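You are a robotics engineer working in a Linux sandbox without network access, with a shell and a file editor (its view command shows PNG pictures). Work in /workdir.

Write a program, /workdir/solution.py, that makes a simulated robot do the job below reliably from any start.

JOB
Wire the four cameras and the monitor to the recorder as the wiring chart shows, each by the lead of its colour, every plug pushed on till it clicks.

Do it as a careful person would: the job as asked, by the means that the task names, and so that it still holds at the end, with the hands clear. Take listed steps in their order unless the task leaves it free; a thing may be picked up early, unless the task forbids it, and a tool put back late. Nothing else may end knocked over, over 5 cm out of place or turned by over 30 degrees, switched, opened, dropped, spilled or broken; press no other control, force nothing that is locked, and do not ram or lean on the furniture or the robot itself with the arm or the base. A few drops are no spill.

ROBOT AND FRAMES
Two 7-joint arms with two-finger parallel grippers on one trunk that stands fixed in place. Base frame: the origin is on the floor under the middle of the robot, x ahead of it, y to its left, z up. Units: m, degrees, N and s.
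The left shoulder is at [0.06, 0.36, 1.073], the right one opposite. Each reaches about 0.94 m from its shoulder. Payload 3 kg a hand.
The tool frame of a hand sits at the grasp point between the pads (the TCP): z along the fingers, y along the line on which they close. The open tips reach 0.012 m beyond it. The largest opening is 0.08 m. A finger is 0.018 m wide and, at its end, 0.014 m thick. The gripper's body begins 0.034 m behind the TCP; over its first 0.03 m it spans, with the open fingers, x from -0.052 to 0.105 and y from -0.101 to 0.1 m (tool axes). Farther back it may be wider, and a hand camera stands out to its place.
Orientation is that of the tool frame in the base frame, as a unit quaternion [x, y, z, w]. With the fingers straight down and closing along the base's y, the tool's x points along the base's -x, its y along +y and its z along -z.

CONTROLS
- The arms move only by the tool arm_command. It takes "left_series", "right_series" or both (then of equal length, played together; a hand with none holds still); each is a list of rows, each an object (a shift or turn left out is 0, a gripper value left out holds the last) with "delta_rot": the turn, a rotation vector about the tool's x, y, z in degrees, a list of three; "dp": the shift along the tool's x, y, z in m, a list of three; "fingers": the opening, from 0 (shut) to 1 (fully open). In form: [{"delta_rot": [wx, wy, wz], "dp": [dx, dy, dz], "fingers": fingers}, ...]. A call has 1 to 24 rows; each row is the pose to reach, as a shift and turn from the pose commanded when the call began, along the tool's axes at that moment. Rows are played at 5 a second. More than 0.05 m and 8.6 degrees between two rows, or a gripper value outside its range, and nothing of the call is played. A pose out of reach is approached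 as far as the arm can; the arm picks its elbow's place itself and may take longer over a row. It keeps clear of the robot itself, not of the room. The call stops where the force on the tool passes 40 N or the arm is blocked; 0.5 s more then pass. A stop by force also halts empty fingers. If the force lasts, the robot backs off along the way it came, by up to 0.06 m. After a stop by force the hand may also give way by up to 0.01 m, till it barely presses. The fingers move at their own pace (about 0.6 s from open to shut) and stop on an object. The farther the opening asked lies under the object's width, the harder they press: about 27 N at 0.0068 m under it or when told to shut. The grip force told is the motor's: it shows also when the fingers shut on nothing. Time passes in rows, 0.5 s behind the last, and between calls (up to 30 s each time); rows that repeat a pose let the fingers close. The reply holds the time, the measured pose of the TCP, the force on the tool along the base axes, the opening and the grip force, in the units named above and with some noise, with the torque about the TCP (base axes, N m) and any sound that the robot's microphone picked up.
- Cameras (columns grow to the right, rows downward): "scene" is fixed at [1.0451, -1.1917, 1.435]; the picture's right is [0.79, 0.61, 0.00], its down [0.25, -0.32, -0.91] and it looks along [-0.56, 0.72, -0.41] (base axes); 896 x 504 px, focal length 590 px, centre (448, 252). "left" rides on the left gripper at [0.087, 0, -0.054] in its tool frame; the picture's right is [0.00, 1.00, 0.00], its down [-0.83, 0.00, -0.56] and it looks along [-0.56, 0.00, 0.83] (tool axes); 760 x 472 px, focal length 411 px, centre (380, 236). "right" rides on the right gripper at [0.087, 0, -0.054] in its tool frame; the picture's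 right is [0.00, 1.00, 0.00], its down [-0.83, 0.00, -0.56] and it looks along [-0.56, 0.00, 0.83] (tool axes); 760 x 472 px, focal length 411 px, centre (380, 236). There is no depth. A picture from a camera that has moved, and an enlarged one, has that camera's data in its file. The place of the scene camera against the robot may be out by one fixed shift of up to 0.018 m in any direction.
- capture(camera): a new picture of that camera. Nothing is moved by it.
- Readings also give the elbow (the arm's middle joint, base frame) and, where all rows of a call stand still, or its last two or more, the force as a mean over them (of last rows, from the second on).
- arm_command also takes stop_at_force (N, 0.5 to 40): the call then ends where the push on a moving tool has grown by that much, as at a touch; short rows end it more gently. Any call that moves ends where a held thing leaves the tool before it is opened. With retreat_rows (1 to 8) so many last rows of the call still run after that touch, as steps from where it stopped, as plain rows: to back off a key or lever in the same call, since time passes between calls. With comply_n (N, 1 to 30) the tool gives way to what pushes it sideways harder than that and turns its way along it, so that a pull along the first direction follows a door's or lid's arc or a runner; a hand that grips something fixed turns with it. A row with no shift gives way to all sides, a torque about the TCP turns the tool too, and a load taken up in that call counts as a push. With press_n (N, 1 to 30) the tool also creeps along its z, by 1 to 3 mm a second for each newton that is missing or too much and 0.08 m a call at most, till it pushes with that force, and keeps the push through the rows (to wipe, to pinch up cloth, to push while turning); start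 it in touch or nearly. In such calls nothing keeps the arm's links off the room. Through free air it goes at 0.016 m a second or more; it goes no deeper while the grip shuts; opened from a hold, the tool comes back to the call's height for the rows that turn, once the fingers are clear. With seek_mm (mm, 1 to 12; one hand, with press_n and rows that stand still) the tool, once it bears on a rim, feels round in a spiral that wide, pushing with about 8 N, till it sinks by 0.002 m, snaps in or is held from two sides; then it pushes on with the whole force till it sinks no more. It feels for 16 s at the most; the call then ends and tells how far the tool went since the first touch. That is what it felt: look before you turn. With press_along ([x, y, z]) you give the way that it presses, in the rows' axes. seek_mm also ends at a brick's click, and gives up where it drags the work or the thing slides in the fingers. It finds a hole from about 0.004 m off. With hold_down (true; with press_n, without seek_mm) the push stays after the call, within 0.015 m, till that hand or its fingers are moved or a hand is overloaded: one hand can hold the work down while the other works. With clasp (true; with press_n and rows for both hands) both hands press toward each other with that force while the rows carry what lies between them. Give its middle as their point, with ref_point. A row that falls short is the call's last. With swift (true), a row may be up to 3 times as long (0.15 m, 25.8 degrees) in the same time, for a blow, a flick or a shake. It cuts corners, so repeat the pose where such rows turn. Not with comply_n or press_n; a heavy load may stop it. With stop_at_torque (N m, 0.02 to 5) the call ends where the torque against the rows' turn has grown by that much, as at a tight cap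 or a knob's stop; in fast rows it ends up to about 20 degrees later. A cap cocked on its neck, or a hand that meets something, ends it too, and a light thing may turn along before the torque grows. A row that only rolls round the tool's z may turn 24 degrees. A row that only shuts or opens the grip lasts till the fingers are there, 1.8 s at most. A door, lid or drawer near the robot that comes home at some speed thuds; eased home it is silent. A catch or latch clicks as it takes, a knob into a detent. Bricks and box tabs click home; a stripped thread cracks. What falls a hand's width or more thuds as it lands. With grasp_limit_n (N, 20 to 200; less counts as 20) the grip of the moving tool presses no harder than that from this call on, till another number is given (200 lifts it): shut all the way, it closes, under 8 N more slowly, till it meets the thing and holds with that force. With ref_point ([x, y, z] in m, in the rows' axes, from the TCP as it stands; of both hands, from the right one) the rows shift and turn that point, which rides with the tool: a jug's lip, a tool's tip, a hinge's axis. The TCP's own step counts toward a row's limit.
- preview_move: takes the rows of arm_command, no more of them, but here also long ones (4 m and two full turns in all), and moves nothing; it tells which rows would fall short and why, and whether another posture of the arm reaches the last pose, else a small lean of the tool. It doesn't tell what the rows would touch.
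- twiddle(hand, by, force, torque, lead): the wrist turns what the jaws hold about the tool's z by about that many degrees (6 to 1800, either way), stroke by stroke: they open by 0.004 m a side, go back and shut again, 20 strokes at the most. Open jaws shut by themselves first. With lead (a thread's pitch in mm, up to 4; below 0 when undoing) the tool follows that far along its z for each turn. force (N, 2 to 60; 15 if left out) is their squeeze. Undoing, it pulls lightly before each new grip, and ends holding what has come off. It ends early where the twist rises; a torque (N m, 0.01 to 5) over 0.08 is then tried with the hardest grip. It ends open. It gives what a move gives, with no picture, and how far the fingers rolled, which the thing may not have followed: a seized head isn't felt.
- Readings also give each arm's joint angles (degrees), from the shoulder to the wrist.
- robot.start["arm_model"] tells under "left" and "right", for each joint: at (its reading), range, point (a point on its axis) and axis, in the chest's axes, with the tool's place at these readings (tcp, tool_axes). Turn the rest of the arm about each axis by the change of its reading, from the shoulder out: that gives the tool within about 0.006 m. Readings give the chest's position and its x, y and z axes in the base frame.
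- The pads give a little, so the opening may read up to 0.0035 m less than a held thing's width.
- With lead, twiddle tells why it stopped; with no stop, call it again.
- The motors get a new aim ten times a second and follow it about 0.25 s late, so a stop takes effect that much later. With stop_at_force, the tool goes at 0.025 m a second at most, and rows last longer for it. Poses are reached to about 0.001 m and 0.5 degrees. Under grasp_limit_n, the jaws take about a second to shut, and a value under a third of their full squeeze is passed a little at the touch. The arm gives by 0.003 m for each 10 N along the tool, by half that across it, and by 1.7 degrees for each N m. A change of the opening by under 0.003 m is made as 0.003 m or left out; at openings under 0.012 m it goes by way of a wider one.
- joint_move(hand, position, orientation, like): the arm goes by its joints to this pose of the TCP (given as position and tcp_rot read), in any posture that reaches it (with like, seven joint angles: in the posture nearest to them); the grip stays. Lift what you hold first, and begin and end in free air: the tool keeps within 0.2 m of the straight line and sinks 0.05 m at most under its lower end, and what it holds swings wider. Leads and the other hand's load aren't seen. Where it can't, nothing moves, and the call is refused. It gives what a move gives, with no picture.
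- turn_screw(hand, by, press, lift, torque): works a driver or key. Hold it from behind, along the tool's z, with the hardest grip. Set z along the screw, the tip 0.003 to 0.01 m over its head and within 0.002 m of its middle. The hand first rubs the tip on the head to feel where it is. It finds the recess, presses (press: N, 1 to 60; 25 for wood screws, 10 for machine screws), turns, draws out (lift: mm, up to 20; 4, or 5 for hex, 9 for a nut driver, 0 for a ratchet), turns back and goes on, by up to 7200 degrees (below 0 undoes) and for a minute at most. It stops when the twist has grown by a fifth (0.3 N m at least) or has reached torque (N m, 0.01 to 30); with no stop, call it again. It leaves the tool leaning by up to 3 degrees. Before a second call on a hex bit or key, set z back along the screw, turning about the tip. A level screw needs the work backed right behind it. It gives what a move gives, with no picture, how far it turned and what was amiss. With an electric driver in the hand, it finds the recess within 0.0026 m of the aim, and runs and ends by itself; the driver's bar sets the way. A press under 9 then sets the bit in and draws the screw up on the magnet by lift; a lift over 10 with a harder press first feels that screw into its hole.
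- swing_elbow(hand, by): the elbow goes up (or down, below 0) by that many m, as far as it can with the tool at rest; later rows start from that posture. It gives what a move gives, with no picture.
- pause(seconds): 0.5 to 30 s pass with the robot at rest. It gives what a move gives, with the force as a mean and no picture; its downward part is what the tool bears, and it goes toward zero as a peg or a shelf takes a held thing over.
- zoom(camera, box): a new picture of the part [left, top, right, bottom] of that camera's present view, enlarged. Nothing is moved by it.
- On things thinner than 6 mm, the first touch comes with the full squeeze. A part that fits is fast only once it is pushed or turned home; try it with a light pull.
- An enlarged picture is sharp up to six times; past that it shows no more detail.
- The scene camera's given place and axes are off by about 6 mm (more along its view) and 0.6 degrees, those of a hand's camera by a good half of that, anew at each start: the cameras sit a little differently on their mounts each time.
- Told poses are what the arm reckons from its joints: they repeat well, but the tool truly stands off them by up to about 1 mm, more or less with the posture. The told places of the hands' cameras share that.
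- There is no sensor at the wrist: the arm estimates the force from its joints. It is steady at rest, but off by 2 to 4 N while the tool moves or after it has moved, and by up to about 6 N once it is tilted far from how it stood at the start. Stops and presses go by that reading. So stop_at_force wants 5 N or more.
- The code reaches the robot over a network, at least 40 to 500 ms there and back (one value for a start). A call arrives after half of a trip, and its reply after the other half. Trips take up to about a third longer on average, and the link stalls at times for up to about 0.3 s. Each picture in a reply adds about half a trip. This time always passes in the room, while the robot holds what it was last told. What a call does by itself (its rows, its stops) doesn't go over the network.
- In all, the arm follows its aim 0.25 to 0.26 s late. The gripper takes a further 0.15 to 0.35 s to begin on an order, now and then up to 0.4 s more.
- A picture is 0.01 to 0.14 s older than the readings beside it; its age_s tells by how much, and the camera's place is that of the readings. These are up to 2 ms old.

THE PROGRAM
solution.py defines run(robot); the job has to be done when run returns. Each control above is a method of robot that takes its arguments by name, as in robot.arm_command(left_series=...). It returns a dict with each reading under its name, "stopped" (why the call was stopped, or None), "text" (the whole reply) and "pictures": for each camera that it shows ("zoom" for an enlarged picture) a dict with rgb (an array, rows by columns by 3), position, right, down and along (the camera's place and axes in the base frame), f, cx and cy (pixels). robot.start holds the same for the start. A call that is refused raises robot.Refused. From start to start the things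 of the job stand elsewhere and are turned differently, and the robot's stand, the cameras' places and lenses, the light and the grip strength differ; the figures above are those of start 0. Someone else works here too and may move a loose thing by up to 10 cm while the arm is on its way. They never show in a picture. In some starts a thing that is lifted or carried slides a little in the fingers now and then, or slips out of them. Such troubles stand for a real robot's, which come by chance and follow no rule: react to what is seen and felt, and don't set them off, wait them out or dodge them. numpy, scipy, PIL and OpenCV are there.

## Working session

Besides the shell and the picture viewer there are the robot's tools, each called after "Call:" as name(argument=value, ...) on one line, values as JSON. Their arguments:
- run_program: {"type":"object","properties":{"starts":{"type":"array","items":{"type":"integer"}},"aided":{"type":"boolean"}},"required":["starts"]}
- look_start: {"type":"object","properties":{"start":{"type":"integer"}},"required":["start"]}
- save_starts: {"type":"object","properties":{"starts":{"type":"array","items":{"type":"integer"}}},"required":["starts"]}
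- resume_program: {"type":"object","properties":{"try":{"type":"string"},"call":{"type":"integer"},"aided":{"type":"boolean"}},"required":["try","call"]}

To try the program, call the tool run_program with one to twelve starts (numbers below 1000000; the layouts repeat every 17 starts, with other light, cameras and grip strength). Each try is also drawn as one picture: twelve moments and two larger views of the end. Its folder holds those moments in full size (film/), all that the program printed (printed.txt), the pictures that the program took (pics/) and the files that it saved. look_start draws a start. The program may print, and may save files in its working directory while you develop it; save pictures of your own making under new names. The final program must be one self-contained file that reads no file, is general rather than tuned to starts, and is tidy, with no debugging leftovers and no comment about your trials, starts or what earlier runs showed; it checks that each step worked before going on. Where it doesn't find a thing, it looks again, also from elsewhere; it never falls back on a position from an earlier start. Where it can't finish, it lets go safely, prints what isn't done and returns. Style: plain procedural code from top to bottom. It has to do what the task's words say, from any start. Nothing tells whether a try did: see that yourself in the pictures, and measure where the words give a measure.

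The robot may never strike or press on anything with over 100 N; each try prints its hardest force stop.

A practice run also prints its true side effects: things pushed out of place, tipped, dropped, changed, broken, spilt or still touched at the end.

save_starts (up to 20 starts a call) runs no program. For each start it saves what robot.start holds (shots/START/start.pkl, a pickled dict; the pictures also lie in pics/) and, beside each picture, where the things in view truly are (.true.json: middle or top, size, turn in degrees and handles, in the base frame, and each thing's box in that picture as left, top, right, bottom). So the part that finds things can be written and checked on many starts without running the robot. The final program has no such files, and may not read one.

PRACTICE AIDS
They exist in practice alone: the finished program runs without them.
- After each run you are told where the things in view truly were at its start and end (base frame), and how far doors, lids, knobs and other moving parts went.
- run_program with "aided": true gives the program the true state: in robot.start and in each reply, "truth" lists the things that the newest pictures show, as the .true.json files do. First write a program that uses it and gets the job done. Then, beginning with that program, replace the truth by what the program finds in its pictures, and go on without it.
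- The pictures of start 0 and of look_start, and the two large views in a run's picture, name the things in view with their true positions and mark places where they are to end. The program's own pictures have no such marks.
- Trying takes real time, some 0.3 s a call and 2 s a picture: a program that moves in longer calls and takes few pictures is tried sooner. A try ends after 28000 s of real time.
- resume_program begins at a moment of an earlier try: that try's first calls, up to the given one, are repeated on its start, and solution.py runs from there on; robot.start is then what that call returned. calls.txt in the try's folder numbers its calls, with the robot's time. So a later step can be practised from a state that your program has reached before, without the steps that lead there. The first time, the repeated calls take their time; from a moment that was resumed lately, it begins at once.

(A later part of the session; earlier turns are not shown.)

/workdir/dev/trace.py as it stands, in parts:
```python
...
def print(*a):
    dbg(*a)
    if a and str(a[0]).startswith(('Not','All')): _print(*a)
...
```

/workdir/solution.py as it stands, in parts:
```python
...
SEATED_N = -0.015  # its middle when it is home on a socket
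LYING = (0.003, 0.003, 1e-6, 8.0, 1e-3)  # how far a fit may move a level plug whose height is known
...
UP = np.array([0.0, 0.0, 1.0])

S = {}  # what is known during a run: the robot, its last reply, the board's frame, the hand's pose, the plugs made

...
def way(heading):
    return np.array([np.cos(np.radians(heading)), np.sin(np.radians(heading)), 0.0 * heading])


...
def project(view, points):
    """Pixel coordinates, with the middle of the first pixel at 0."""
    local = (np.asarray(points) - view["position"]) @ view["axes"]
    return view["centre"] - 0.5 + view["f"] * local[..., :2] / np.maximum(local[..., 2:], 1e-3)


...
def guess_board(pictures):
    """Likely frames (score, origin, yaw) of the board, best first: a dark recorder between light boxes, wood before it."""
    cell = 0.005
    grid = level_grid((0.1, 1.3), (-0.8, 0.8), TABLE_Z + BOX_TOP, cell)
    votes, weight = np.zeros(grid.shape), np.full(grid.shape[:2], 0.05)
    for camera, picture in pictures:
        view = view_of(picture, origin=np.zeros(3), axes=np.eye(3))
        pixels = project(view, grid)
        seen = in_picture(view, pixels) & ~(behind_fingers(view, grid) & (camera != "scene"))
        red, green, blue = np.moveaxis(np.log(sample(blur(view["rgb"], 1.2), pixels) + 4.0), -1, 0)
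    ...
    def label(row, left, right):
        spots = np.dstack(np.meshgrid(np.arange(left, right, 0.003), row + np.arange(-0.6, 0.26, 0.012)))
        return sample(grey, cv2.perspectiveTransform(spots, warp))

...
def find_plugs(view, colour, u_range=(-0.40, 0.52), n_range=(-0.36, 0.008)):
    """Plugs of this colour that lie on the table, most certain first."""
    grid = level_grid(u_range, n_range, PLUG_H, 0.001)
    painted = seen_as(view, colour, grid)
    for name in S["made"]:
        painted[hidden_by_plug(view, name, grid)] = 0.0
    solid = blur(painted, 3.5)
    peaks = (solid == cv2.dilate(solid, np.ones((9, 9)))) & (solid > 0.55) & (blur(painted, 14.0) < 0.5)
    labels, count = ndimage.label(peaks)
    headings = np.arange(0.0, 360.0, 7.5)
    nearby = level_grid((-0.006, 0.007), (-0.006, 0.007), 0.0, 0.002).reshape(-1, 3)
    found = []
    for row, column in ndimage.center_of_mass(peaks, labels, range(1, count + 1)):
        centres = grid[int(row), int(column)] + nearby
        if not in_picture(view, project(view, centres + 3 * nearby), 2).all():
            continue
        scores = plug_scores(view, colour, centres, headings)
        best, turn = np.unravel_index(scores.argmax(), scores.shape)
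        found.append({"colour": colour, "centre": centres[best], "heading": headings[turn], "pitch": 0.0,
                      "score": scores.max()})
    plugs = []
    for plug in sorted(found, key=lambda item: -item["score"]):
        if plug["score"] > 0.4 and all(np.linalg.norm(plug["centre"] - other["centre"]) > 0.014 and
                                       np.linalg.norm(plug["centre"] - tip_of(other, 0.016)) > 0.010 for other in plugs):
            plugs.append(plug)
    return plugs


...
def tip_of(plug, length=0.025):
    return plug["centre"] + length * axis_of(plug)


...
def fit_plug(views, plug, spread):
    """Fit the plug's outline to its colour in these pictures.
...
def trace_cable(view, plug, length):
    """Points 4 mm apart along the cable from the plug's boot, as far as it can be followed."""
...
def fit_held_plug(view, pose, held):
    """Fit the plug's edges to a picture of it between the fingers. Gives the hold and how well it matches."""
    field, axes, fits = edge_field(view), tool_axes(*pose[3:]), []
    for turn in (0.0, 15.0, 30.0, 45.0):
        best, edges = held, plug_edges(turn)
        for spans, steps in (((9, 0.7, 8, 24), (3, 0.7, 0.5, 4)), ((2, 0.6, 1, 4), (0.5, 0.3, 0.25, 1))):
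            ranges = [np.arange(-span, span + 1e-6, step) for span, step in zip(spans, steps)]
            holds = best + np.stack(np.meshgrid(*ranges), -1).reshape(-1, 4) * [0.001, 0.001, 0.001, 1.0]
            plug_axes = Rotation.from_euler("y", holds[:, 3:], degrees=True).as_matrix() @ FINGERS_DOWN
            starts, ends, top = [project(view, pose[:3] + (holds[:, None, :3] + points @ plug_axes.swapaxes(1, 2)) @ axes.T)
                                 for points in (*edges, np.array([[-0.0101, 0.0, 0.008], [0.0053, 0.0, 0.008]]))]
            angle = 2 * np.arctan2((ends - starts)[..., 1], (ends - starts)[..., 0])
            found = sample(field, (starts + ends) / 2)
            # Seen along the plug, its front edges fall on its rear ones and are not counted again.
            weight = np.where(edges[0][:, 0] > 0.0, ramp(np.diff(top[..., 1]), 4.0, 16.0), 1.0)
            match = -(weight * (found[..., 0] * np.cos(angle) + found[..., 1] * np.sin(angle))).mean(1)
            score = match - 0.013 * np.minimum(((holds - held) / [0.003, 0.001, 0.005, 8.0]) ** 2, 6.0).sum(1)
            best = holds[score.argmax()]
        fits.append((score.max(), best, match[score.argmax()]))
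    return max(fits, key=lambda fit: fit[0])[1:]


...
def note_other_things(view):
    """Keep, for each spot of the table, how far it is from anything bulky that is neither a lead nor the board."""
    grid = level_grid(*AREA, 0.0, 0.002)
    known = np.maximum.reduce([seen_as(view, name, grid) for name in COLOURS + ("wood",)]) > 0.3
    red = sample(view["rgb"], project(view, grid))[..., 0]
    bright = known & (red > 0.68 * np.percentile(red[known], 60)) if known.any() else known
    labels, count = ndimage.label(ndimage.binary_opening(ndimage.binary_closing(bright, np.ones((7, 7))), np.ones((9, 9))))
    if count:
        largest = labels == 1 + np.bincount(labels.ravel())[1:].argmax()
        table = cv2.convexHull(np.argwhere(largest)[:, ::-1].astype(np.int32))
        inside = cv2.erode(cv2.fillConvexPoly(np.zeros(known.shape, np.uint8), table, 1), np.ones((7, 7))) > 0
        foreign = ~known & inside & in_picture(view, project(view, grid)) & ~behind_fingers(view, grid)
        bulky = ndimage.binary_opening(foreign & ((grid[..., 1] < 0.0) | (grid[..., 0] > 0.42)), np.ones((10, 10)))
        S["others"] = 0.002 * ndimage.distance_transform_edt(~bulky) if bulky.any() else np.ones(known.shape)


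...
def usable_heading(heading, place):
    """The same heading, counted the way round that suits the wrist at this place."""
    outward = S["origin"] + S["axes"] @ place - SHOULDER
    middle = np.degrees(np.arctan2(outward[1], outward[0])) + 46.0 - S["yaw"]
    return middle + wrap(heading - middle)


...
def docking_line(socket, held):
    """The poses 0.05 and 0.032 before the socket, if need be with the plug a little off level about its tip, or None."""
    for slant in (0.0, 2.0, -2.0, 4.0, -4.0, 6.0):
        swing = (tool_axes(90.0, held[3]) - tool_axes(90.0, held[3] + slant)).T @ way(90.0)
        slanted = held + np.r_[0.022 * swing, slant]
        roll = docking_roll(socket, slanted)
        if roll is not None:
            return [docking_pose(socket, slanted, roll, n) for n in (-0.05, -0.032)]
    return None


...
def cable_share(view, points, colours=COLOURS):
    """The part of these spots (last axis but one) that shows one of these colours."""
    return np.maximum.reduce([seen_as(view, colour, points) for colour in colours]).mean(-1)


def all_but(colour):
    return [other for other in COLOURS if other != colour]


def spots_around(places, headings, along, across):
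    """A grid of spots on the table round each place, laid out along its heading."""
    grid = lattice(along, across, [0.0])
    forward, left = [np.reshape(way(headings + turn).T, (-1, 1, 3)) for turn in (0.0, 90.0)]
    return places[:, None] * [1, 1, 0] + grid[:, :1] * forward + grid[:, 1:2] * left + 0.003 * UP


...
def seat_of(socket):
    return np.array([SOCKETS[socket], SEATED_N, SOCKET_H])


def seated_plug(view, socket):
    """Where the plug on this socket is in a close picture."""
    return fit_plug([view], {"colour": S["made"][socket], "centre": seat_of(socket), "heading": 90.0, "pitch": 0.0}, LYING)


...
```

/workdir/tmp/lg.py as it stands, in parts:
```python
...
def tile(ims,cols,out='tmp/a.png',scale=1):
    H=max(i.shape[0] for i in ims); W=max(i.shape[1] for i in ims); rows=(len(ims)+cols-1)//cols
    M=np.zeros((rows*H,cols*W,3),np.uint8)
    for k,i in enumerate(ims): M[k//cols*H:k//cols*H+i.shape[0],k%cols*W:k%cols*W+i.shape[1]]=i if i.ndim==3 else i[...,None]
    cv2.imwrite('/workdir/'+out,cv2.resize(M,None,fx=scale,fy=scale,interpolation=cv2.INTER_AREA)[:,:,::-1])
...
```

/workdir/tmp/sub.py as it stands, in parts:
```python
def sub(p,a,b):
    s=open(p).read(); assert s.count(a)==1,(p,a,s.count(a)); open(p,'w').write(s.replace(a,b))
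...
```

```bash
cd /workdir && cat src/g_work.py
```

```text
# ---------------------------------------------------------------------------------------------------------- taking a plug

def tip_drop(tilt, roll, opening):
    """How far the lowest corner of the fingers lies under the grasp point."""
    tilt, roll = np.radians(tilt), np.radians(roll)
    return ((0.012 * np.cos(tilt) + 0.009 * np.abs(np.sin(tilt))) * np.cos(roll)
            + (opening / 2 + 0.0145) * np.abs(np.sin(roll)))


def cable_share(view, points, colours=COLOURS):
    """The part of these spots (last axis but one) that shows one of these colours."""
    return np.maximum.reduce([seen_as(view, colour, points) for colour in colours]).mean(-1)


def all_but(colour):
    return [other for other in COLOURS if other != colour]


def spots_around(places, headings, along, across):
    """A grid of spots on the table round each place, laid out along its heading."""
    grid = lattice(along, across, [0.0])
    forward, left = [np.reshape(way(headings + turn).T, (-1, 1, 3)) for turn in (0.0, 90.0)]
    return places[:, None] * [1, 1, 0] + grid[:, :1] * forward + grid[:, 1:2] * left + 0.003 * UP


def crowding(view, places, headings, colour, plugs, doubt=0.0):
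    """How bad each place would be for a plug of this colour, by the other leads near it, if it may be off by doubt."""
    along, across = np.arange(-0.021 - doubt, 0.022 + doubt, 0.003), np.arange(-0.04 - doubt, 0.041 + doubt, 0.002)
    weights = np.repeat(ramp(-np.abs(across), -0.04 - doubt, doubt - 0.016), len(along)) / len(along)
    spots = spots_around(places, headings, along, across)
    cost = 1.8 * np.maximum.reduce([seen_as(view, other, spots) for other in all_but(colour)]) @ weights
    for plug in plugs:
        if plug["colour"] != colour:
            apart = np.linalg.norm((places - plug["centre"])[:, :2] / [0.06 + doubt, 0.045 + doubt], axis=1)
            cost += 8.0 * np.maximum(1.0 - apart, 0.0)
    return cost


def lies_under_cable(view, plug):
    """Whether another lead crosses over this plug, or over its cable just behind it."""
    line = np.vstack([[tip_of(plug, along) for along in np.arange(-0.026, 0.005, 0.001)], trace_cable(view, plug, 0.028)])
    ahead = np.array([tip_of(plug, along) + 0.006 * UP for along in np.arange(-0.015, 0.048, 0.001)])
    aside = 0.0115 * way(plug["heading"] + 90.0)
    return len(line) * cable_share(view, line, all_but(plug["colour"])) > 1.5 or any(
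        min(seen_as(view, colour, spots).sum() for spots in (ahead[20:-20], ahead + aside, ahead - aside)) > 1.0
        for colour in all_but(plug["colour"]))


def lies_free(view, plug, twin):
    """Whether the cable can be followed from one plug to the other without touching another lead."""
    cable = trace_cable(view, plug, 0.42)
    arrived = np.linalg.norm(cable - twin["centre"], axis=1) < 0.025
    if arrived.argmax() < 10 or lies_under_cable(view, twin):
        return False
    cable = cable[:arrived.argmax()]
    run = np.gradient(cable, axis=0)
    beside = spots_around(cable, np.degrees(np.arctan2(run[:, 1], run[:, 0])), [0.0], [-0.009, -0.006, 0.006, 0.009])
    return cable_share(view, beside, all_but(plug["colour"])).sum() < 0.5


def hold_of(plug, pose):
    """How a hand in this pose holds the plug: its middle in the tool's frame and the tilt that makes it level."""
    centre = tool_axes(*pose[3:]).T @ (plug["centre"] - pose[:3])
    return np.array([centre[0], 0.0, centre[2], pose[4] - plug["pitch"]])


def grasp_tilts(socket):
    """The tilts of the hand with which a plug can be taken for this socket, each with its cost."""
    tilts = {}
    for tilt in (6.0, 10.0, 14.0, 18.0, 21.0):
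        centre = tool_axes(90.0, tilt).T @ [0.0, 0.004, -0.008]
        rolls = [docking_roll(socket, np.r_[centre, tilt + slip]) for slip in (0.0, -3.0)]
        if rolls[0] is not None:
            tilts[tilt] = 0.03 * abs(tilt - 9.0) + 0.02 * abs(rolls[0]) + (rolls[1] is None)
    return tilts


def plan_grasp(view, plug, tilts, others):
    """The best way to take this plug with one of these tilts: (cost, pose, opening), or None.

    The hand may be turned against the plug, which the closing fingers then bring into line.
    """
    shift, tilt, roll = [x.ravel() for x in np.meshgrid([-0.002, -0.006, 0.002], list(tilts), [0.0, -7.0, 7.0])]
    middle = plug["centre"] + shift[:, None] * axis_of(plug)
    basic = (np.array([tilts[t] for t in tilt]) + 80.0 * np.abs(shift + 0.002) + 0.08 * np.abs(roll)
             + 9.0 * lies_under_cable(view, plug))
    tilt, best = tilt + plug["pitch"], None
    for turn in (0.0, -9.0, 9.0, -18.0, 18.0, -30.0, 30.0, -42.0, 42.0) if tilts else ():
        if best and best[0] < basic.min() + 0.06 * abs(turn):
            break
        heading = usable_heading(plug["heading"] + turn, plug["centre"])
        opening = max(OPENING, (0.024 + 0.018 * way(abs(turn))[1]) / way(turn)[0])
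        close, far = [cable_share(view, spots_around(middle, heading, np.arange(-0.011, 0.012, 0.002),
                                                     np.r_[inner:outer:0.002, -inner:-outer:-0.002]), colours)
                      for inner, outer, colours in ((0.009, opening / 2 + 0.0025, all_but(plug["colour"])),
                                                    (opening / 2 + 0.0035, opening / 2 + 0.0165, COLOURS))]
        ahead = cable_share(view, spots_around(middle, heading, np.arange(0.012, 0.027, 0.002),
                                               np.arange(-0.008, 0.009, 0.002)), set(all_but(plug["colour"])) - {"white"})
        over_cables = np.maximum(close, far) > 0.015
        height = np.maximum(plug["centre"][2] - 0.0065, 0.0042 * over_cables) + tip_drop(tilt, roll, opening)
        poses = np.c_[middle[:, :2], height, heading + 0 * tilt, tilt, roll]
        finger_axis = tool_axes(heading, tilt, roll)[:, :, 2]
        depth = (middle[:, 2] - height) / finger_axis[:, 2]
        poses[:, :2] -= finger_axis[:, :2] * depth[:, None]
        room = clearance(poses, opening, others)
        cost = (basic + abs(turn) * (0.06 + 0.02 * np.abs(roll) + 40.0 * np.maximum(depth - 0.0085, 0.0))
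                + 6.0 * ramp(close, 0.01, 0.1) + 3.0 * far + 4.0 * ramp(ahead, 0.05, 0.2) * (turn != 0)
                + over_cables * (1.0 + 0.05 * tilt + 3.0 * (roll != 0)) + 200.0 * np.maximum(0.007 - room, 0.0))
        cost += 1500.0 * np.maximum(depth - 0.0098, 0.0)
        cost[(room < 0.003) | (depth > 0.0113) | ~in_reach(poses) | ~in_reach(poses + [0, 0, 0.06, 0, 0, 0])] = np.inf
        if cost.min() < (best[0] if best else np.inf):
            best = cost.min(), poses[cost.argmin()], opening
    return best


def travel(goal, **options):
    """Go to this pose by way of a height that clears the leads and the board."""
    return move(raised(S["at"], 0.12), raised(goal, 0.12), goal, **options)


def look_down_on(place, heading):
    """A close picture of this place from nearly straight above, or None."""
    for tilt, slant in ((-10.0, 12.0), (0.0, 18.0), (10.0, 27.0), (20.0, 36.0)):
        camera = place + 0.2 * (UP - np.tan(np.radians(slant)) * way(heading))
        pose = np.r_[camera - tool_axes(heading, tilt) @ CAMERA, heading, tilt, 0.0]
        pose = raised(pose, 0.125)
        if in_reach(pose[None])[0]:
            return look() if travel(pose, opening=OPENING, wait=1) else None
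    return None


def plugs_around(view, place, reach=0.13):
    ranges = (place[0] - reach, place[0] + reach), (min(place[1], 0.0) - reach, min(place[1] + reach, 0.008))
    return [plug for colour in COLOURS for plug in find_plugs(view, colour, *ranges)[:free_ends(colour)]]


def free_ends(colour):
    return 2 - list(S["made"].values()).count(colour)


def look_closely(plug, heading):
    """Go over the plug and find it afresh. Gives the picture, the plug and the plugs around it, or None."""
    view = look_down_on(plug["centre"], usable_heading(heading, plug["centre"]))
    if view is None:
        return None
    around = [fit_plug([view], other, LYING) for other in plugs_around(view, plug["centre"])]
    around = [other for other in around if other["match"] > 0.3]
    same = [other for other in around if other["colour"] == plug["colour"]
            and np.linalg.norm(other["centre"] - plug["centre"]) < 0.04]
    if not same:
        return None
    plug = max(same, key=lambda other: other["score"])
    return view, plug, [other for other in around if other is not plug]


def lower_onto(pose, opening):
    """Bring the fingers down to this pose, gently at the end. True if they got there or nearly."""
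    if not move_exactly(shifted(pose, 0.016 * UP), step=0.02, opening=opening):
        return False
    move(pose, step=0.004, stop_at_force=7.0)
    return S["at"][2] - pose[2] < 0.004


def holds_plug():
    return 0.0125 < S["reply"]["right_gripper_width"] < 0.0175


def caught_a_cable(colour):
    """Whether another lead's cable has come up between the fingers."""
    fingertips = lattice([0.009], np.arange(-0.017, 0.0175, 0.001), np.arange(-0.004, 0.0085, 0.001))
    return cable_share(look(), placed(S["at"][None], fingertips)[0], all_but(colour)) > 0.06


def grasp(plug, socket, heading, limit):
    """Take the plug by its body and lift it, unless from close by that costs over the limit. Gives the hold, or None."""
    seen = look_closely(plug, heading)
    tilts = grasp_tilts(socket)
    plan = seen and plan_grasp(seen[0], seen[1], tilts, seen[2])
    if not plan or plan[0] > limit:
        return None
    view, plug, others = seen
    hover = shifted(plan[1], 0.05 * UP)
    if not move(raised(hover, S["at"][2] - 0.03), hover, opening=plan[2], wait=1):
        return None
    found = fit_plug([view, look()], plug, (0.003, 0.003, 0.003, 5.0, 4.0))
    if found["match"] < plug["match"] - 0.25:
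        return None
    found["centre"][2] = max(PLUG_H, found["centre"][2] + 0.001)
    plug = dict(found, pitch=0.0 if abs(found["pitch"]) < 5.0 else found["pitch"])
    plan = plan_grasp(view, plug, tilts, others)
    if not plan or not lower_onto(plan[1], plan[2]):
        return None
    move(S["at"], opening=0.0)
    held, low = hold_of(plug, S["at"]), S["at"]
    if holds_plug():
        under_sockets = (low[:3] + 0.03 * way(low[3]))[1] + 0.006
        if under_sockets > 0.0:
            move(shifted(low, [0.0, -under_sockets, 0.002]), step=0.01)
        move(shifted(S["at"], 0.05 * UP - 0.01 * way(low[3])), step=0.02)
    if holds_plug() and not caught_a_cable(plug["colour"]):
        return held
    if holds_plug():
        move(shifted(low, 0.012 * UP), step=0.02)
        move(low, step=0.004, stop_at_force=7.0)
    move(S["at"], opening=plan[2])
    return None


def push_length(view, plug, course, others):
    """How far the plug is best pushed on this course, by where it ends and what it meets on the way: (cost, length)."""
    lengths = np.arange(0.015, 0.125, 0.005)
    places = plug["centre"] + lengths[:, None] * way(course)
    takes = np.c_[places[:, :2], np.tile([0.016, usable_heading(plug["heading"], plug["centre"]), 14.0, 0.0], (len(places), 1))]
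    along, share = [x.ravel() for x in np.meshgrid(np.arange(-0.12, 0.026, 0.003), np.linspace(0.0, 1.0, 30))]
    reach = (lengths[:, None] + 0.008) * np.interp(along, [-0.12, -0.03], [0.4, 1.0])
    swept = plug["centre"] + along[:, None] * way(plug["heading"]) + (reach * share)[..., None] * way(course) - 0.005 * UP
    cost = (crowding(view, places, plug["heading"], plug["colour"], others) + 12.0 * lengths
            + 800.0 * (lengths + 0.008) * cable_share(view, swept, all_but(plug["colour"]))
            + 500.0 * np.clip(0.009 - clearance(takes, OPENING, others), 0.0, 0.009)
            + 150.0 * np.maximum(places[:, 1] + 0.085, 0.0) + 200.0 * np.maximum(-0.24 - places[:, 1], 0.0))
    return cost.min(), lengths[cost.argmin()]


def plan_push(view, plug, others):
    """How to push the plug sideways, by its body or its cable, to where it can be taken: (cost, first pose, last pose)."""
    cable = trace_cable(view, plug, 0.075)
    plugged = [colour for colour in all_but(plug["colour"]) if free_ends(colour) < 2]
    best = None
    for side in (90.0, -90.0, 70.0, -70.0, 110.0, -110.0):
        course = plug["heading"] + side
        worth, length = push_length(view, plug, course, others)
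        if worth > 12.0:
            continue
        # Each touch: a point on the side to be pushed, how high the fingertips may stay there, and its cost.
        touches = [(tip_of(plug, -0.006) - (0.0087 + 0.014 * abs(way(side)[0])) * way(course), 0.005, 0.0)]
        for index in range(3, len(cable) - 3, 3):
            piece = cable[max(index - 4, 0):index + 5]
            behind = ((cable[index] - piece) @ way(course)).max() + 0.0025
            touches.append((cable[index] - behind * way(course), 0.001, 0.5 + 0.1 * index))
        # The back of the fingers pushes when the hand faces against the course, their front when it faces along it.
        which, facing, tilt = [x.ravel() for x in np.meshgrid(range(len(touches)), [180.0, 0.0], [0.0, 12.0, 24.0])]
        point, tips, extra = [np.array([touches[k][part] for k in which]) for part in range(3)]
        lean, height = np.where(facing, tilt, -tilt), tips + tip_drop(tilt, 0.0, 0.0)
        gap = 0.003 + (0.009 - (height - point[:, 2]) * way(lean)[1]) / way(tilt)[0]
        first = np.c_[(point - gap[:, None] * way(course))[:, :2], height, usable_heading(course + facing, plug["centre"]),
                      tilt, 0 * tilt]
        last = first + np.r_[(length + 0.003) * way(course), 0, 0, 0]
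        above = first - np.c_[0.03 * tool_axes(*first[:, 3:].T)[:, :, 2], np.zeros((len(first), 3))]
        room = np.minimum.reduce([clearance(first, 0.0, others + [plug]), clearance(above, 0.0),
                                  clearance((first + last) / 2, 0.0), clearance(last, 0.0)])
        lane = spots_around(point, course, np.arange(-0.024, length, 0.002), np.arange(-0.018, 0.019, 0.002))
        foreign = cable_share(view, lane, all_but(plug["colour"])) * (length + 0.024)
        fixed = cable_share(view, lane, plugged) * (length + 0.024) if plugged else 0.0
        cost = (worth + extra + 0.02 * abs(abs(side) - 90.0) + 0.03 * np.abs(lean - 6.0) + 5.0 * (lean < 0)
                + 200.0 * np.maximum(0.004 - room, 0.0) + np.where(which, 900.0, 150.0) * foreign + 700.0 * fixed)
        cost[(room < 0.001) | ~in_reach(first) | ~in_reach(last)] = np.inf
        if cost.min() < (best[0] if best else np.inf):
            best = cost.min(), first[cost.argmin()], last[cost.argmin()]
    return best


def push_aside(plug, heading):
    """Set the shut fingers beside the plug and push it to where there is room to take it."""
    seen = look_closely(plug, heading)
    plan = seen and plan_push(*seen)
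    if not plan:
        return False
    _, first, last = plan
    finger_axis = tool_axes(*first[3:])[:, 2]
    above = shifted(first, -0.07 * finger_axis)
    if not (move(raised(above, 0.12), above, opening=0.0)
            and move_exactly(shifted(first, -0.016 * finger_axis), step=0.02)):
        return False
    move(first, step=0.004, stop_at_force=7.0)
    if S["reply"]["stopped"]:
        move(shifted(S["at"], 0.0005 * UP))
    move(np.r_[last[:2], S["at"][2:]], step=0.01)
    off = shifted(S["at"], 0.008 * (first - last)[:3] / np.linalg.norm(first - last))
    move(off, shifted(off, 0.06 * UP), step=0.02)
    return True


# ---------------------------------------------------------------------------------------------------------- carrying

def laying_cost(view, places, headings, colour, plugs):
    """How bad each place would be for the lead's second plug."""
    return (crowding(view, places, headings, colour, plugs, 0.012) + 60.0 * np.maximum(places[:, 1] + 0.1, 0.0)
            + 600.0 * np.maximum(np.abs(places[:, 0] - 0.06) - 0.245, 0.0))


def plan_drawing(view, plug, twin, socket, twin_socket, plugs):
    """The cost of taking a free lead straight to this socket, its other plug trailing over the table."""
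    goal, place = np.array([SOCKETS[socket], -0.06, PLUG_H]), twin["centre"]
    for hand in np.linspace(plug["centre"], goal, 10):
        place = hand + (place - hand) * min(1.0, LEASH / np.linalg.norm(place - hand))
    reach = (place - goal)[0] * np.sign(SOCKETS[twin_socket] - SOCKETS[socket])
    if reach < 0.26 or place[1] < -0.262:
        return np.inf
    return laying_cost(view, place[None], twin["heading"], plug["colour"], plugs)[0]


def plan_laying(view, colour, socket, twin_socket, plugs):
    """Where to lay the lead's other plug on the way to this socket: (cost, the hand's poses).

    The hand comes down along an arc that keeps the cable taut, so the plug lies down pointing away from it.
    """
    goal, side = np.array([SOCKETS[socket], -0.075, 0.0]), np.sign(SOCKETS[twin_socket] - SOCKETS[socket])
    places = lattice(goal[0] + side * np.arange(0.26, 0.37, 0.02), np.arange(-0.17, -0.105, 0.01), [0.0])
    span = np.linalg.norm(goal - places, axis=1)
    inward = (goal - places) / span[:, None]
    heading = usable_heading(np.degrees(np.arctan2(inward[:, 1], inward[:, 0])), goal)
    hanging = np.c_[places + HANGING_H * UP, heading, 10.0 + 0 * span, 0 * span]
    cost = (laying_cost(view, places + [0.0, 0.01, 0.0], heading, colour, plugs) + 20.0 * ~in_reach(hanging)
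            + 20.0 * np.abs(span - 0.34) + 4.0 * failures_near(places))
    k = cost.argmin()
    arc = [shifted(hanging[k], run * inward[k] + UP * (np.sqrt(LEAD ** 2 - run ** 2) + 0.005 - HANGING_H))
           for run in np.linspace(0.02, min(span[k], 0.355), 10)]
    return cost[k], [hanging[k]] + arc


def failures_near(places):
    return sum(np.linalg.norm(places - place, axis=-1) < 0.03 for place in S["failed"])


def lift_out_and_lay(poses):
    """Lift the whole lead out from among the others and lay it back on top of them. True if it is still held."""
    places = lattice(np.arange(-0.24, 0.37, 0.02), np.arange(-0.17, -0.12, 0.02), [HANGING_H])
    tops = np.c_[places, np.tile([S["at"][3], 10.0, 0.0], (len(places), 1))]
    too_far = [not in_reach(along_glide(top, poses[0], np.linspace(0.0, 0.9, 10))).all() for top in tops]
    top = tops[(np.linalg.norm(places[:, :2] - S["at"][:2], axis=1) + too_far).argmin()]
    heights = np.r_[0.31:0.375:0.01, 0.376:0.392:0.003, 0.393:0.418:0.001, 0.422, 0.43, HANGING_H]
    slowly = [np.r_[top[:2], height, top[3:]] for height in heights]
    return (move(np.r_[top[:2], 0.2, top[3:]], np.r_[top[:2], 0.3, top[3:]], step=0.022) and holds_plug()
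            and move(*slowly) and holds_plug() and glide(poses[0]) and holds_plug()
            and move(*poses[1:], step=0.02) and holds_plug())


def push_on(colour, socket, held):
    """Carry the held plug to the socket and push it on. True once it has clicked home."""
    line = docking_line(socket, held)
    if line is None:
        return False
    over = shifted(line[0], [0.0, -0.012, 0.11 - line[0][2]])
    first = S["at"] + 0.25 * (over - S["at"]) * [1, 0, 0, 0, 0, 0]
    first[1:3] = min(first[1], -0.07), max(first[2], 0.135)
    if not move(first, over, line[0], step=0.025, wait=1):
        return False
    for rise in (0.0, 0.0025, -0.0025):
        if not holds_plug():
            return False
        found, match = fit_held_plug(look(), measured_pose(S["at"][3]), held)
        if match > 0.36:
            held[:] = found
        elif rise:
            return False
        line = docking_line(socket, held)
        if line is None or not move_exactly(shifted(line[1], rise * UP), step=0.012):
            return False
        inward = tool_axes(*S["at"][3:]).T @ way(90.0)
        move(S["at"], wait=2, press_n=22.0, seek_mm=4.0, press_along=inward.tolist())
        if "snap" in S["reply"]["text"]:
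            S["made"][socket] = colour
            move(S["at"], opening=RELEASE)
            move(shifted(S["at"], -0.045 * tool_axes(*S["at"][3:])[:, 2]), step=0.02)
            return True
        move(shifted(S["at"], -0.02 * way(90.0)), step=0.005)
        move(line[0], step=0.015, wait=1)
    return False


def seat_of(socket):
    return np.array([SOCKETS[socket], SEATED_N, SOCKET_H])


def seated_plug(view, socket):
    """Where the plug on this socket is in a close picture."""
    return fit_plug([view], {"colour": S["made"][socket], "centre": seat_of(socket), "heading": 90.0, "pitch": 0.0}, LYING)


def note_unplugged(socket):
    """This socket is free again, which accounts for one pop that was heard."""
    del S["made"][socket]
    S["pops"] = max(S["pops"] - 1, 0)


def take_off(socket):
    """Take the plug on this socket by its body and draw it off. Gives the hold, or None."""
    view, tilts = look_down_on(seat_of(socket), 90.0), grasp_tilts(socket)
    if view is None or not tilts:
        return None
    plug, tilt = seated_plug(view, socket), min(tilts, key=tilts.get)
    held = np.r_[tool_axes(90.0, tilt).T @ [0.0, 0.003, -0.007], tilt]
    pose = shifted(docking_pose(socket, held, docking_roll(socket, held) or 0.0, plug["centre"][1]),
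                   [plug["centre"][0] - SOCKETS[socket], 0.0, 0.0])
    above = shifted(pose, -0.035 * tool_axes(*pose[3:])[:, 2])
    if not (move(raised(above, 0.12), opening=RELEASE + 0.002) and move_exactly(above, step=0.02)
            and move(pose, step=0.004, stop_at_force=7.0) and move(S["at"], opening=0.0) and holds_plug()):
        move(S["at"], opening=RELEASE + 0.002)
        move(above, step=0.02)
        return None
    move(shifted(S["at"], -0.02 * way(90.0)), step=0.003)
    note_unplugged(socket)
    move(shifted(S["at"], [0.0, -0.025, 0.04]), step=0.015)
    return held


def put_down(view, colour, held, plugs):
    """Lay the held plug on a clear spot nearby and let go."""
    if holds_plug():
        places = lattice(S["at"][0] + np.arange(-0.08, 0.09, 0.02), np.arange(-0.18, -0.09, 0.02), [0.0])
        tilt = np.clip(held[3], 0.0, 21.0)
        height = max(PLUG_H + 0.001 - (tool_axes(90.0, tilt) @ held[:3])[2], 0.002 + tip_drop(tilt, 0.0, OPENING))
        poses = np.c_[places[:, :2], np.tile([height, 90.0, tilt, 0.0], (len(places), 1))]
        cost = (crowding(view, places, 90.0, colour, plugs) + 3.0 * np.linalg.norm(places[:, :2] - S["at"][:2], axis=1)
                + 10.0 * (clearance(poses, OPENING) < 0.004) + 10.0 * ~in_reach(poses))
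        pose = poses[cost.argmin()]
        move(raised(S["at"], 0.07), raised(pose, 0.07), shifted(pose, 0.015 * UP), step=0.025)
        move(pose, step=0.004, stop_at_force=7.0)
    move(S["at"], opening=OPENING)
    move(shifted(S["at"], 0.04 * UP), step=0.02)
```

```bash
cd /workdir && cat src/z_run.py; cat mk.sh; ls runs | tail -30
```

```text
# ---------------------------------------------------------------------------------------------------------- the job

def drop_missing_plugs(view):
    """Forget the plugs that are no longer on their sockets."""
    body = lattice(np.arange(-0.012, 0.013, 0.002), np.arange(-0.014, 0.007, 0.002), [0.0])
    for name, colour in list(S["made"].items()):
        if cable_share(view, body + seat_of(name), [colour]) < 0.25:
            note_unplugged(name)


def survey(aside):
    """Look over the table from this far aside. Gives the picture and the loose plugs, each with a picture of it."""
    move(raised(S["at"], 0.12))
    views, plugs = [], []
    for shift in ([0, 0, 0, 0, 0, 0], [0.2, -0.04, -0.14, 0, 5, 0], [-0.18, -0.04, -0.14, 0, 5, 0]):
        move(shifted(OVERVIEW + shift, aside * np.array([-1.0, -1.0, 0.0])), opening=0.08, wait=1)
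        views.append(look())
        if len(views) == 1:
            note_other_things(views[0])
            drop_missing_plugs(views[0])
        for colour in COLOURS:
            for plug in find_plugs(views[-1], colour)[:free_ends(colour)]:
                plug = dict(fit_plug(views[-1:], plug, LYING), view=views[-1])
                is_new = all(np.linalg.norm(plug["centre"] - other["centre"]) > 0.012 for other in plugs)
                if plug["match"] > 0.45 and is_new:
                    plugs.append(plug)
        if all(sum(plug["colour"] == colour for plug in plugs) >= free_ends(colour) for colour in COLOURS):
            break
    return views[0], plugs


def steps_for_plug(chart, view, plug, others, tilts):
    """The ways to go on with this loose plug, each with its cost."""
    colour, steps = plug["colour"], []
    sockets = [name for name in chart[colour] if name not in S["made"]]
    twin = next((other for other in others if other["colour"] == colour), None)
    free = twin is not None and lies_free(view, plug, twin)
    for socket, twin_socket in zip(sockets, sockets[::-1]):
        plan = plan_grasp(plug["view"], plug, tilts[socket], others)
        if plan:
            step = {"do": "take", "socket": socket, "heading": plan[1][3], "cost": plan[0], "laying": None,
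                    "limit": max(plan[0], 3.0) + 6.0 + 4.0 * failures_near(plug["centre"])}
            steps.append(step)
            if socket != twin_socket:
                cost, poses = plan_laying(view, colour, socket, twin_socket, others)
                drawing = plan_drawing(view, plug, twin, socket, twin_socket, others) if free else np.inf
                step["laying"] = poses if cost + 4.0 < drawing else None
                step["cost"] += 0.3 * min(cost + 4.0, drawing) + 0.002 * abs(poses[0][3] - step["heading"])
    if all(step["cost"] > 4.0 for step in steps):
        plan = plan_push(plug["view"], plug, others)
        if plan:
            steps.append({"do": "push", "socket": None, "heading": plan[1][3], "cost": 3.0 + len(sockets) - 1 + plan[0]})
    return steps


def choose_step(chart, view, plugs):
    """What to do next. A lead that is begun is finished first; of the others, those nearest the board come first,
    since a wired lead loops over what lies there."""
    steps, tilts = [], {socket: grasp_tilts(socket) for socket in SOCKETS if socket not in S["made"]}
    for plug in plugs:
        nearest = max(other["centre"][1] for other in plugs if other["colour"] == plug["colour"])
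        rank = (-15.0 if free_ends(plug["colour"]) == 1 else -100.0 * nearest) + 3.0 * failures_near(plug["centre"])
        for step in steps_for_plug(chart, view, plug, [other for other in plugs if other is not plug], tilts):
            steps.append(dict(step, plug=plug, colour=plug["colour"], place=plug["centre"], cost=rank + step["cost"]))
    for socket, colour in S["made"].items():
        if free_ends(colour) == 1:
            twin_socket = next(name for name in chart[colour] if name != socket)
            steps.append({"do": "unplug", "socket": socket, "colour": colour, "place": seat_of(socket),
                          "laying": plan_laying(view, colour, socket, twin_socket, plugs)[1],
                          "cost": -6.0 + 4.0 * failures_near(seat_of(socket))})
    return min(steps, key=lambda step: step["cost"], default=None)


def do_step(step, view, plugs):
    held = None
    if step["do"] == "push":
        push_aside(step["plug"], step["heading"])
    elif step["do"] == "take":
        held = grasp(step["plug"], step["socket"], step["heading"], step["limit"])
    else:
        held = take_off(step["socket"])
    if held is not None:
        laid = step["laying"] is None or lift_out_and_lay(step["laying"])
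        if not (laid and push_on(step["colour"], step["socket"], held)):
            put_down(view, step["colour"], held, plugs)
    if step["do"] != "take" or step["socket"] not in S["made"]:
        S["failed"].append(step["place"])


def plugs_not_home():
    """Look closely along the row of sockets. Gives those whose plug stands out too far or may have popped."""
    out = {}
    for group in (("DOOR", "YARD", "CH 1"), ("CH 2", "CH 3", "CH 4", "OUT"), ("GATE", "SHED", "MONITOR")):
        view = look_down_on(np.mean([seat_of(name) for name in group], 0), 90.0)
        out.update({name: SEATED_N - seated_plug(view, name)["centre"][1] for name in group if view and name in S["made"]})
    return [name for k, name in enumerate(sorted(out, key=out.get, reverse=True)) if out[name] > 0.003 or k < S["pops"]]


def wire(chart):
    """Work until every plug is seen to be home or nothing more helps. Gives the sockets whose plugs are in doubt."""
    aside = 0.0
    for steps_left in range(40, -1, -1):
        view, plugs = survey(aside)
        step = choose_step(chart, view, plugs) if steps_left else None
        if step is None and steps_left and len(S["made"]) < len(SOCKETS) and aside < 0.05:
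            aside += 0.03
            continue
        if step is None:
            loose = plugs_not_home()
            if not loose or not steps_left:
                return loose
            step = {"do": "unplug", "socket": loose[0], "colour": S["made"][loose[0]], "place": seat_of(loose[0]),
                    "laying": None}
        do_step(step, view, plugs)
        aside = 0.0


def do_job():
    park_left_arm()
    if not find_board():
        return "Not done: the recorder and its sockets were not found; nothing is wired."
    chart = read_chart()
    if chart is None:
        return "Not done: the wiring chart could not be read; nothing is wired."
    print("Chart:", "; ".join(f"{device} to {socket} by {colour}" for colour, (device, socket) in chart.items()))
    loose = wire(chart)
    move(raised(S["at"], 0.12), OVERVIEW)
    left = [name for name in SOCKETS if name not in S["made"] or name in loose]
    return "Not done: no plug is home on " + ", ".join(left) + "." if left else "All ten plugs are home."


def run(robot):
    S.update(robot=robot, reply=robot.start, made={}, failed=[], pops=0)
    try:
        print(do_job())
    except robot.Refused as refusal:
        robot.arm_command(right_series=[{"fingers": OPENING / 0.08}])
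        robot.arm_command(right_series=[{"dp": [0.0, 0.0, -0.025 * k]} for k in (1, 2, 3)])
        print(f"Not done: a move was refused ({refusal}); no plug is on", ", ".join(set(SOCKETS) - set(S["made"])))
#!/bin/bash
# mk.sh [extra files...] : solution.py = src/*.py + extras
cd /workdir; cat src/[a-z]_*.py "$@" > solution.py; python -m py_compile solution.py
006_start20
006_start21
007_start23
007_start24
008_start23
008_start24
009_start23
009_start24
010_start23
010_start28
011_start23
011_start28
012_start24
012_start28
013_start26
013_start34
013_start35
013_start36
014_start25
014_start27
014_start37
014_start38
014_start39
014_start40
015_start29
015_start30
015_start31
015_start32
015_start33
015_start54
```

```bash
cd /workdir && awk 'length>120 {print FILENAME": "FNR": "length}' src/*.py; cat tmp/sub.py; python - <<'E'
import ast,re
src=open('solution.py').read()
t=ast.parse(src)
names=[]
for n in t.body:
    if isinstance(n,ast.FunctionDef): names.append(n.name)
    if isinstance(n,ast.Assign): names+= [x.id for x in n.targets if isinstance(x,ast.Name)]
used=[n.id for n in ast.walk(t) if isinstance(n,ast.Name) and isinstance(n.ctx,ast.Load)]
print([n for n in names if n not in used])
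for f in ast.walk(t):
    if isinstance(f,ast.FunctionDef):
        st={n.id for n in ast.walk(f) if isinstance(n,ast.Name) and isinstance(n.ctx,ast.Store)}|{a.arg for a in f.args.args}
        ld={n.id for n in ast.walk(f) if isinstance(n,ast.Name) and isinstance(n.ctx,ast.Load)}
        if st-ld-{'_'}: print(f.name, st-ld-{'_'})
E
```

```text
src/d_board.py: 4: 123
src/e_plugs.py: 86: 121
src/e_plugs.py: 207: 124
src/f_room.py: 1: 126
src/f_room.py: 65: 123
src/f_room.py: 108: 121
src/g_work.py: 1: 122
src/g_work.py: 41: 122
src/g_work.py: 98: 122
src/g_work.py: 175: 121
src/g_work.py: 213: 128
src/g_work.py: 216: 122
src/g_work.py: 225: 123
src/g_work.py: 245: 123
src/g_work.py: 377: 123
src/z_run.py: 52: 121
src/z_run.py: 95: 123
def sub(p,a,b):
    s=open(p).read(); assert s.count(a)==1,(p,a,s.count(a)); open(p,'w').write(s.replace(a,b))
g='/workdir/src/g_work.py'; z='/workdir/src/z_run.py'; bm='/workdir/src/b_move.py'; ep='/workdir/src/e_plugs.py'; fr='/workdir/src/f_room.py'; ah='/workdir/src/a_head.py'; db='/workdir/src/d_board.py'
[]
```

```bash
cd /workdir && cp solution.py tmp/sol_before_tidy.py && python - <<'E'
exec(open('tmp/sub.py').read())
import re,glob
for p in glob.glob('src/*.py'):
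    s=open(p).read()
    s=re.sub(r'^# -{20,} (.*)$', lambda m: '# '+'-'*(120-3-len(m.group(1)))+' '+m.group(1), s, flags=re.M)
    open(p,'w').write(s)
sub(db,'"""Likely frames (score, origin, yaw) of the board, best first: a dark recorder between light boxes, wood before it."""',
 '"""Likely frames (score, origin, yaw) of the board, best first: a dark recorder between light boxes, behind wood."""'.replace('a dark recorder between light boxes, behind wood','a dark box between light ones, wood in front'))
sub(ep,'''        if plug["score"] > 0.4 and all(np.linalg.norm(plug["centre"] - other["centre"]) > 0.014 and
                                       np.linalg.norm(plug["centre"] - tip_of(other, 0.016)) > 0.010 for other in plugs):
            plugs.append(plug)
''','''        is_new = all(np.linalg.norm(plug["centre"] - other["centre"]) > 0.014
                     and np.linalg.norm(plug["centre"] - tip_of(other, 0.016)) > 0.010 for other in plugs)
        if plug["score"] > 0.4 and is_new:
            plugs.append(plug)
''')
sub(ep,'''            starts, ends, top = [project(view, pose[:3] + (holds[:, None, :3] + points @ plug_axes.swapaxes(1, 2)) @ axes.T)
                                 for points in (*edges, np.array([[-0.0101, 0.0, 0.008], [0.0053, 0.0, 0.008]]))]
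''','''            starts, ends, top = [
                project(view, pose[:3] + (holds[:, None, :3] + points @ plug_axes.swapaxes(1, 2)) @ axes.T)
                for points in (*edges, np.array([[-0.0101, 0.0, 0.008], [0.0053, 0.0, 0.008]]))]
''')
sub(fr,'''    labels, count = ndimage.label(ndimage.binary_opening(ndimage.binary_closing(bright, np.ones((7, 7))), np.ones((9, 9))))
''','''    bright = ndimage.binary_opening(ndimage.binary_closing(bright, np.ones((7, 7))), np.ones((9, 9)))
    labels, count = ndimage.label(bright)
''')
sub(fr,'"""The poses 0.05 and 0.032 before the socket, if need be with the plug a little off level about its tip, or None."""',
 '"""The poses 0.05 and 0.032 before the socket, if need be with the plug a little off level, or None."""')
sub(g,'''    line = np.vstack([[tip_of(plug, along) for along in np.arange(-0.026, 0.005, 0.001)], trace_cable(view, plug, 0.028)])
''','''    line = np.vstack([[tip_of(plug, along) for along in np.arange(-0.026, 0.005, 0.001)],
                      trace_cable(view, plug, 0.028)])
''')
sub(g,'''        ahead = cable_share(view, spots_around(middle, heading, np.arange(0.012, 0.027, 0.002),
                                               np.arange(-0.008, 0.009, 0.002)), set(all_but(plug["colour"])) - {"white"})
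''','''        front = spots_around(middle, heading, np.arange(0.012, 0.027, 0.002), np.arange(-0.008, 0.009, 0.002))
        ahead = cable_share(view, front, set(all_but(plug["colour"])) - {"white"})
''')
sub(g,'"""Take the plug by its body and lift it, unless from close by that costs over the limit. Gives the hold, or None."""',
 '"""Take the plug by its body and lift it, unless a close look puts that over the limit. Gives the hold, or None."""')
sub(g,'''    takes = np.c_[places[:, :2], np.tile([0.016, usable_heading(plug["heading"], plug["centre"]), 14.0, 0.0], (len(places), 1))]
''','''    heading = usable_heading(plug["heading"], plug["centre"])
    takes = np.c_[places[:, :2], np.tile([0.016, heading, 14.0, 0.0], (len(places), 1))]
''')
sub(g,'''    swept = plug["centre"] + along[:, None] * way(plug["heading"]) + (reach * share)[..., None] * way(course) - 0.005 * UP
''','''    swept = (plug["centre"] + along[:, None] * way(plug["heading"]) + (reach * share)[..., None] * way(course)
             - 0.005 * UP)
''')
sub(g,'"""How to push the plug sideways, by its body or its cable, to where it can be taken: (cost, first pose, last pose)."""',
 '"""How to push the plug aside, by its body or cable, to where it can be taken: (cost, first pose, last pose)."""')
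sub(g,'''        first = np.c_[(point - gap[:, None] * way(course))[:, :2], height, usable_heading(course + facing, plug["centre"]),
                      tilt, 0 * tilt]
''','''        first = np.c_[(point - gap[:, None] * way(course))[:, :2], height,
                      usable_heading(course + facing, plug["centre"]), tilt, 0 * tilt]
''')
sub(g,'''    return fit_plug([view], {"colour": S["made"][socket], "centre": seat_of(socket), "heading": 90.0, "pitch": 0.0}, LYING)
''','''    home = {"colour": S["made"][socket], "centre": seat_of(socket), "heading": 90.0, "pitch": 0.0}
    return fit_plug([view], home, LYING)
''')
sub(z,'''            steps.append({"do": "push", "socket": None, "heading": plan[1][3], "cost": 3.0 + len(sockets) - 1 + plan[0]})
''','''            steps.append({"do": "push", "socket": None, "heading": plan[1][3], "cost": 2.0 + len(sockets) + plan[0]})
''')
sub(z,'''        out.update({name: SEATED_N - seated_plug(view, name)["centre"][1] for name in group if view and name in S["made"]})
''','''        out.update({name: SEATED_N - seated_plug(view, name)["centre"][1]
                    for name in group if view and name in S["made"]})
''')
sub(ah,'S = {}  # what is known during a run: the robot, its last reply, the board\'s frame, the hand\'s pose, the plugs made',
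'''# What is known during a run: the robot and its last reply; the board's frame (origin, yaw, axes); the camera's mount;
# the hand's pose (at); the sockets with a plug on them (made); where a step failed; pops heard; other things about.
S = {}''')
E
./mk.sh; awk 'length>120 {print FILENAME": "FNR": "length}' src/*.py; diff tmp/sol_before_tidy.py solution.py | grep -c '^[<>]'; grep -n "truth\|open(" solution.py
```

```text
68
```

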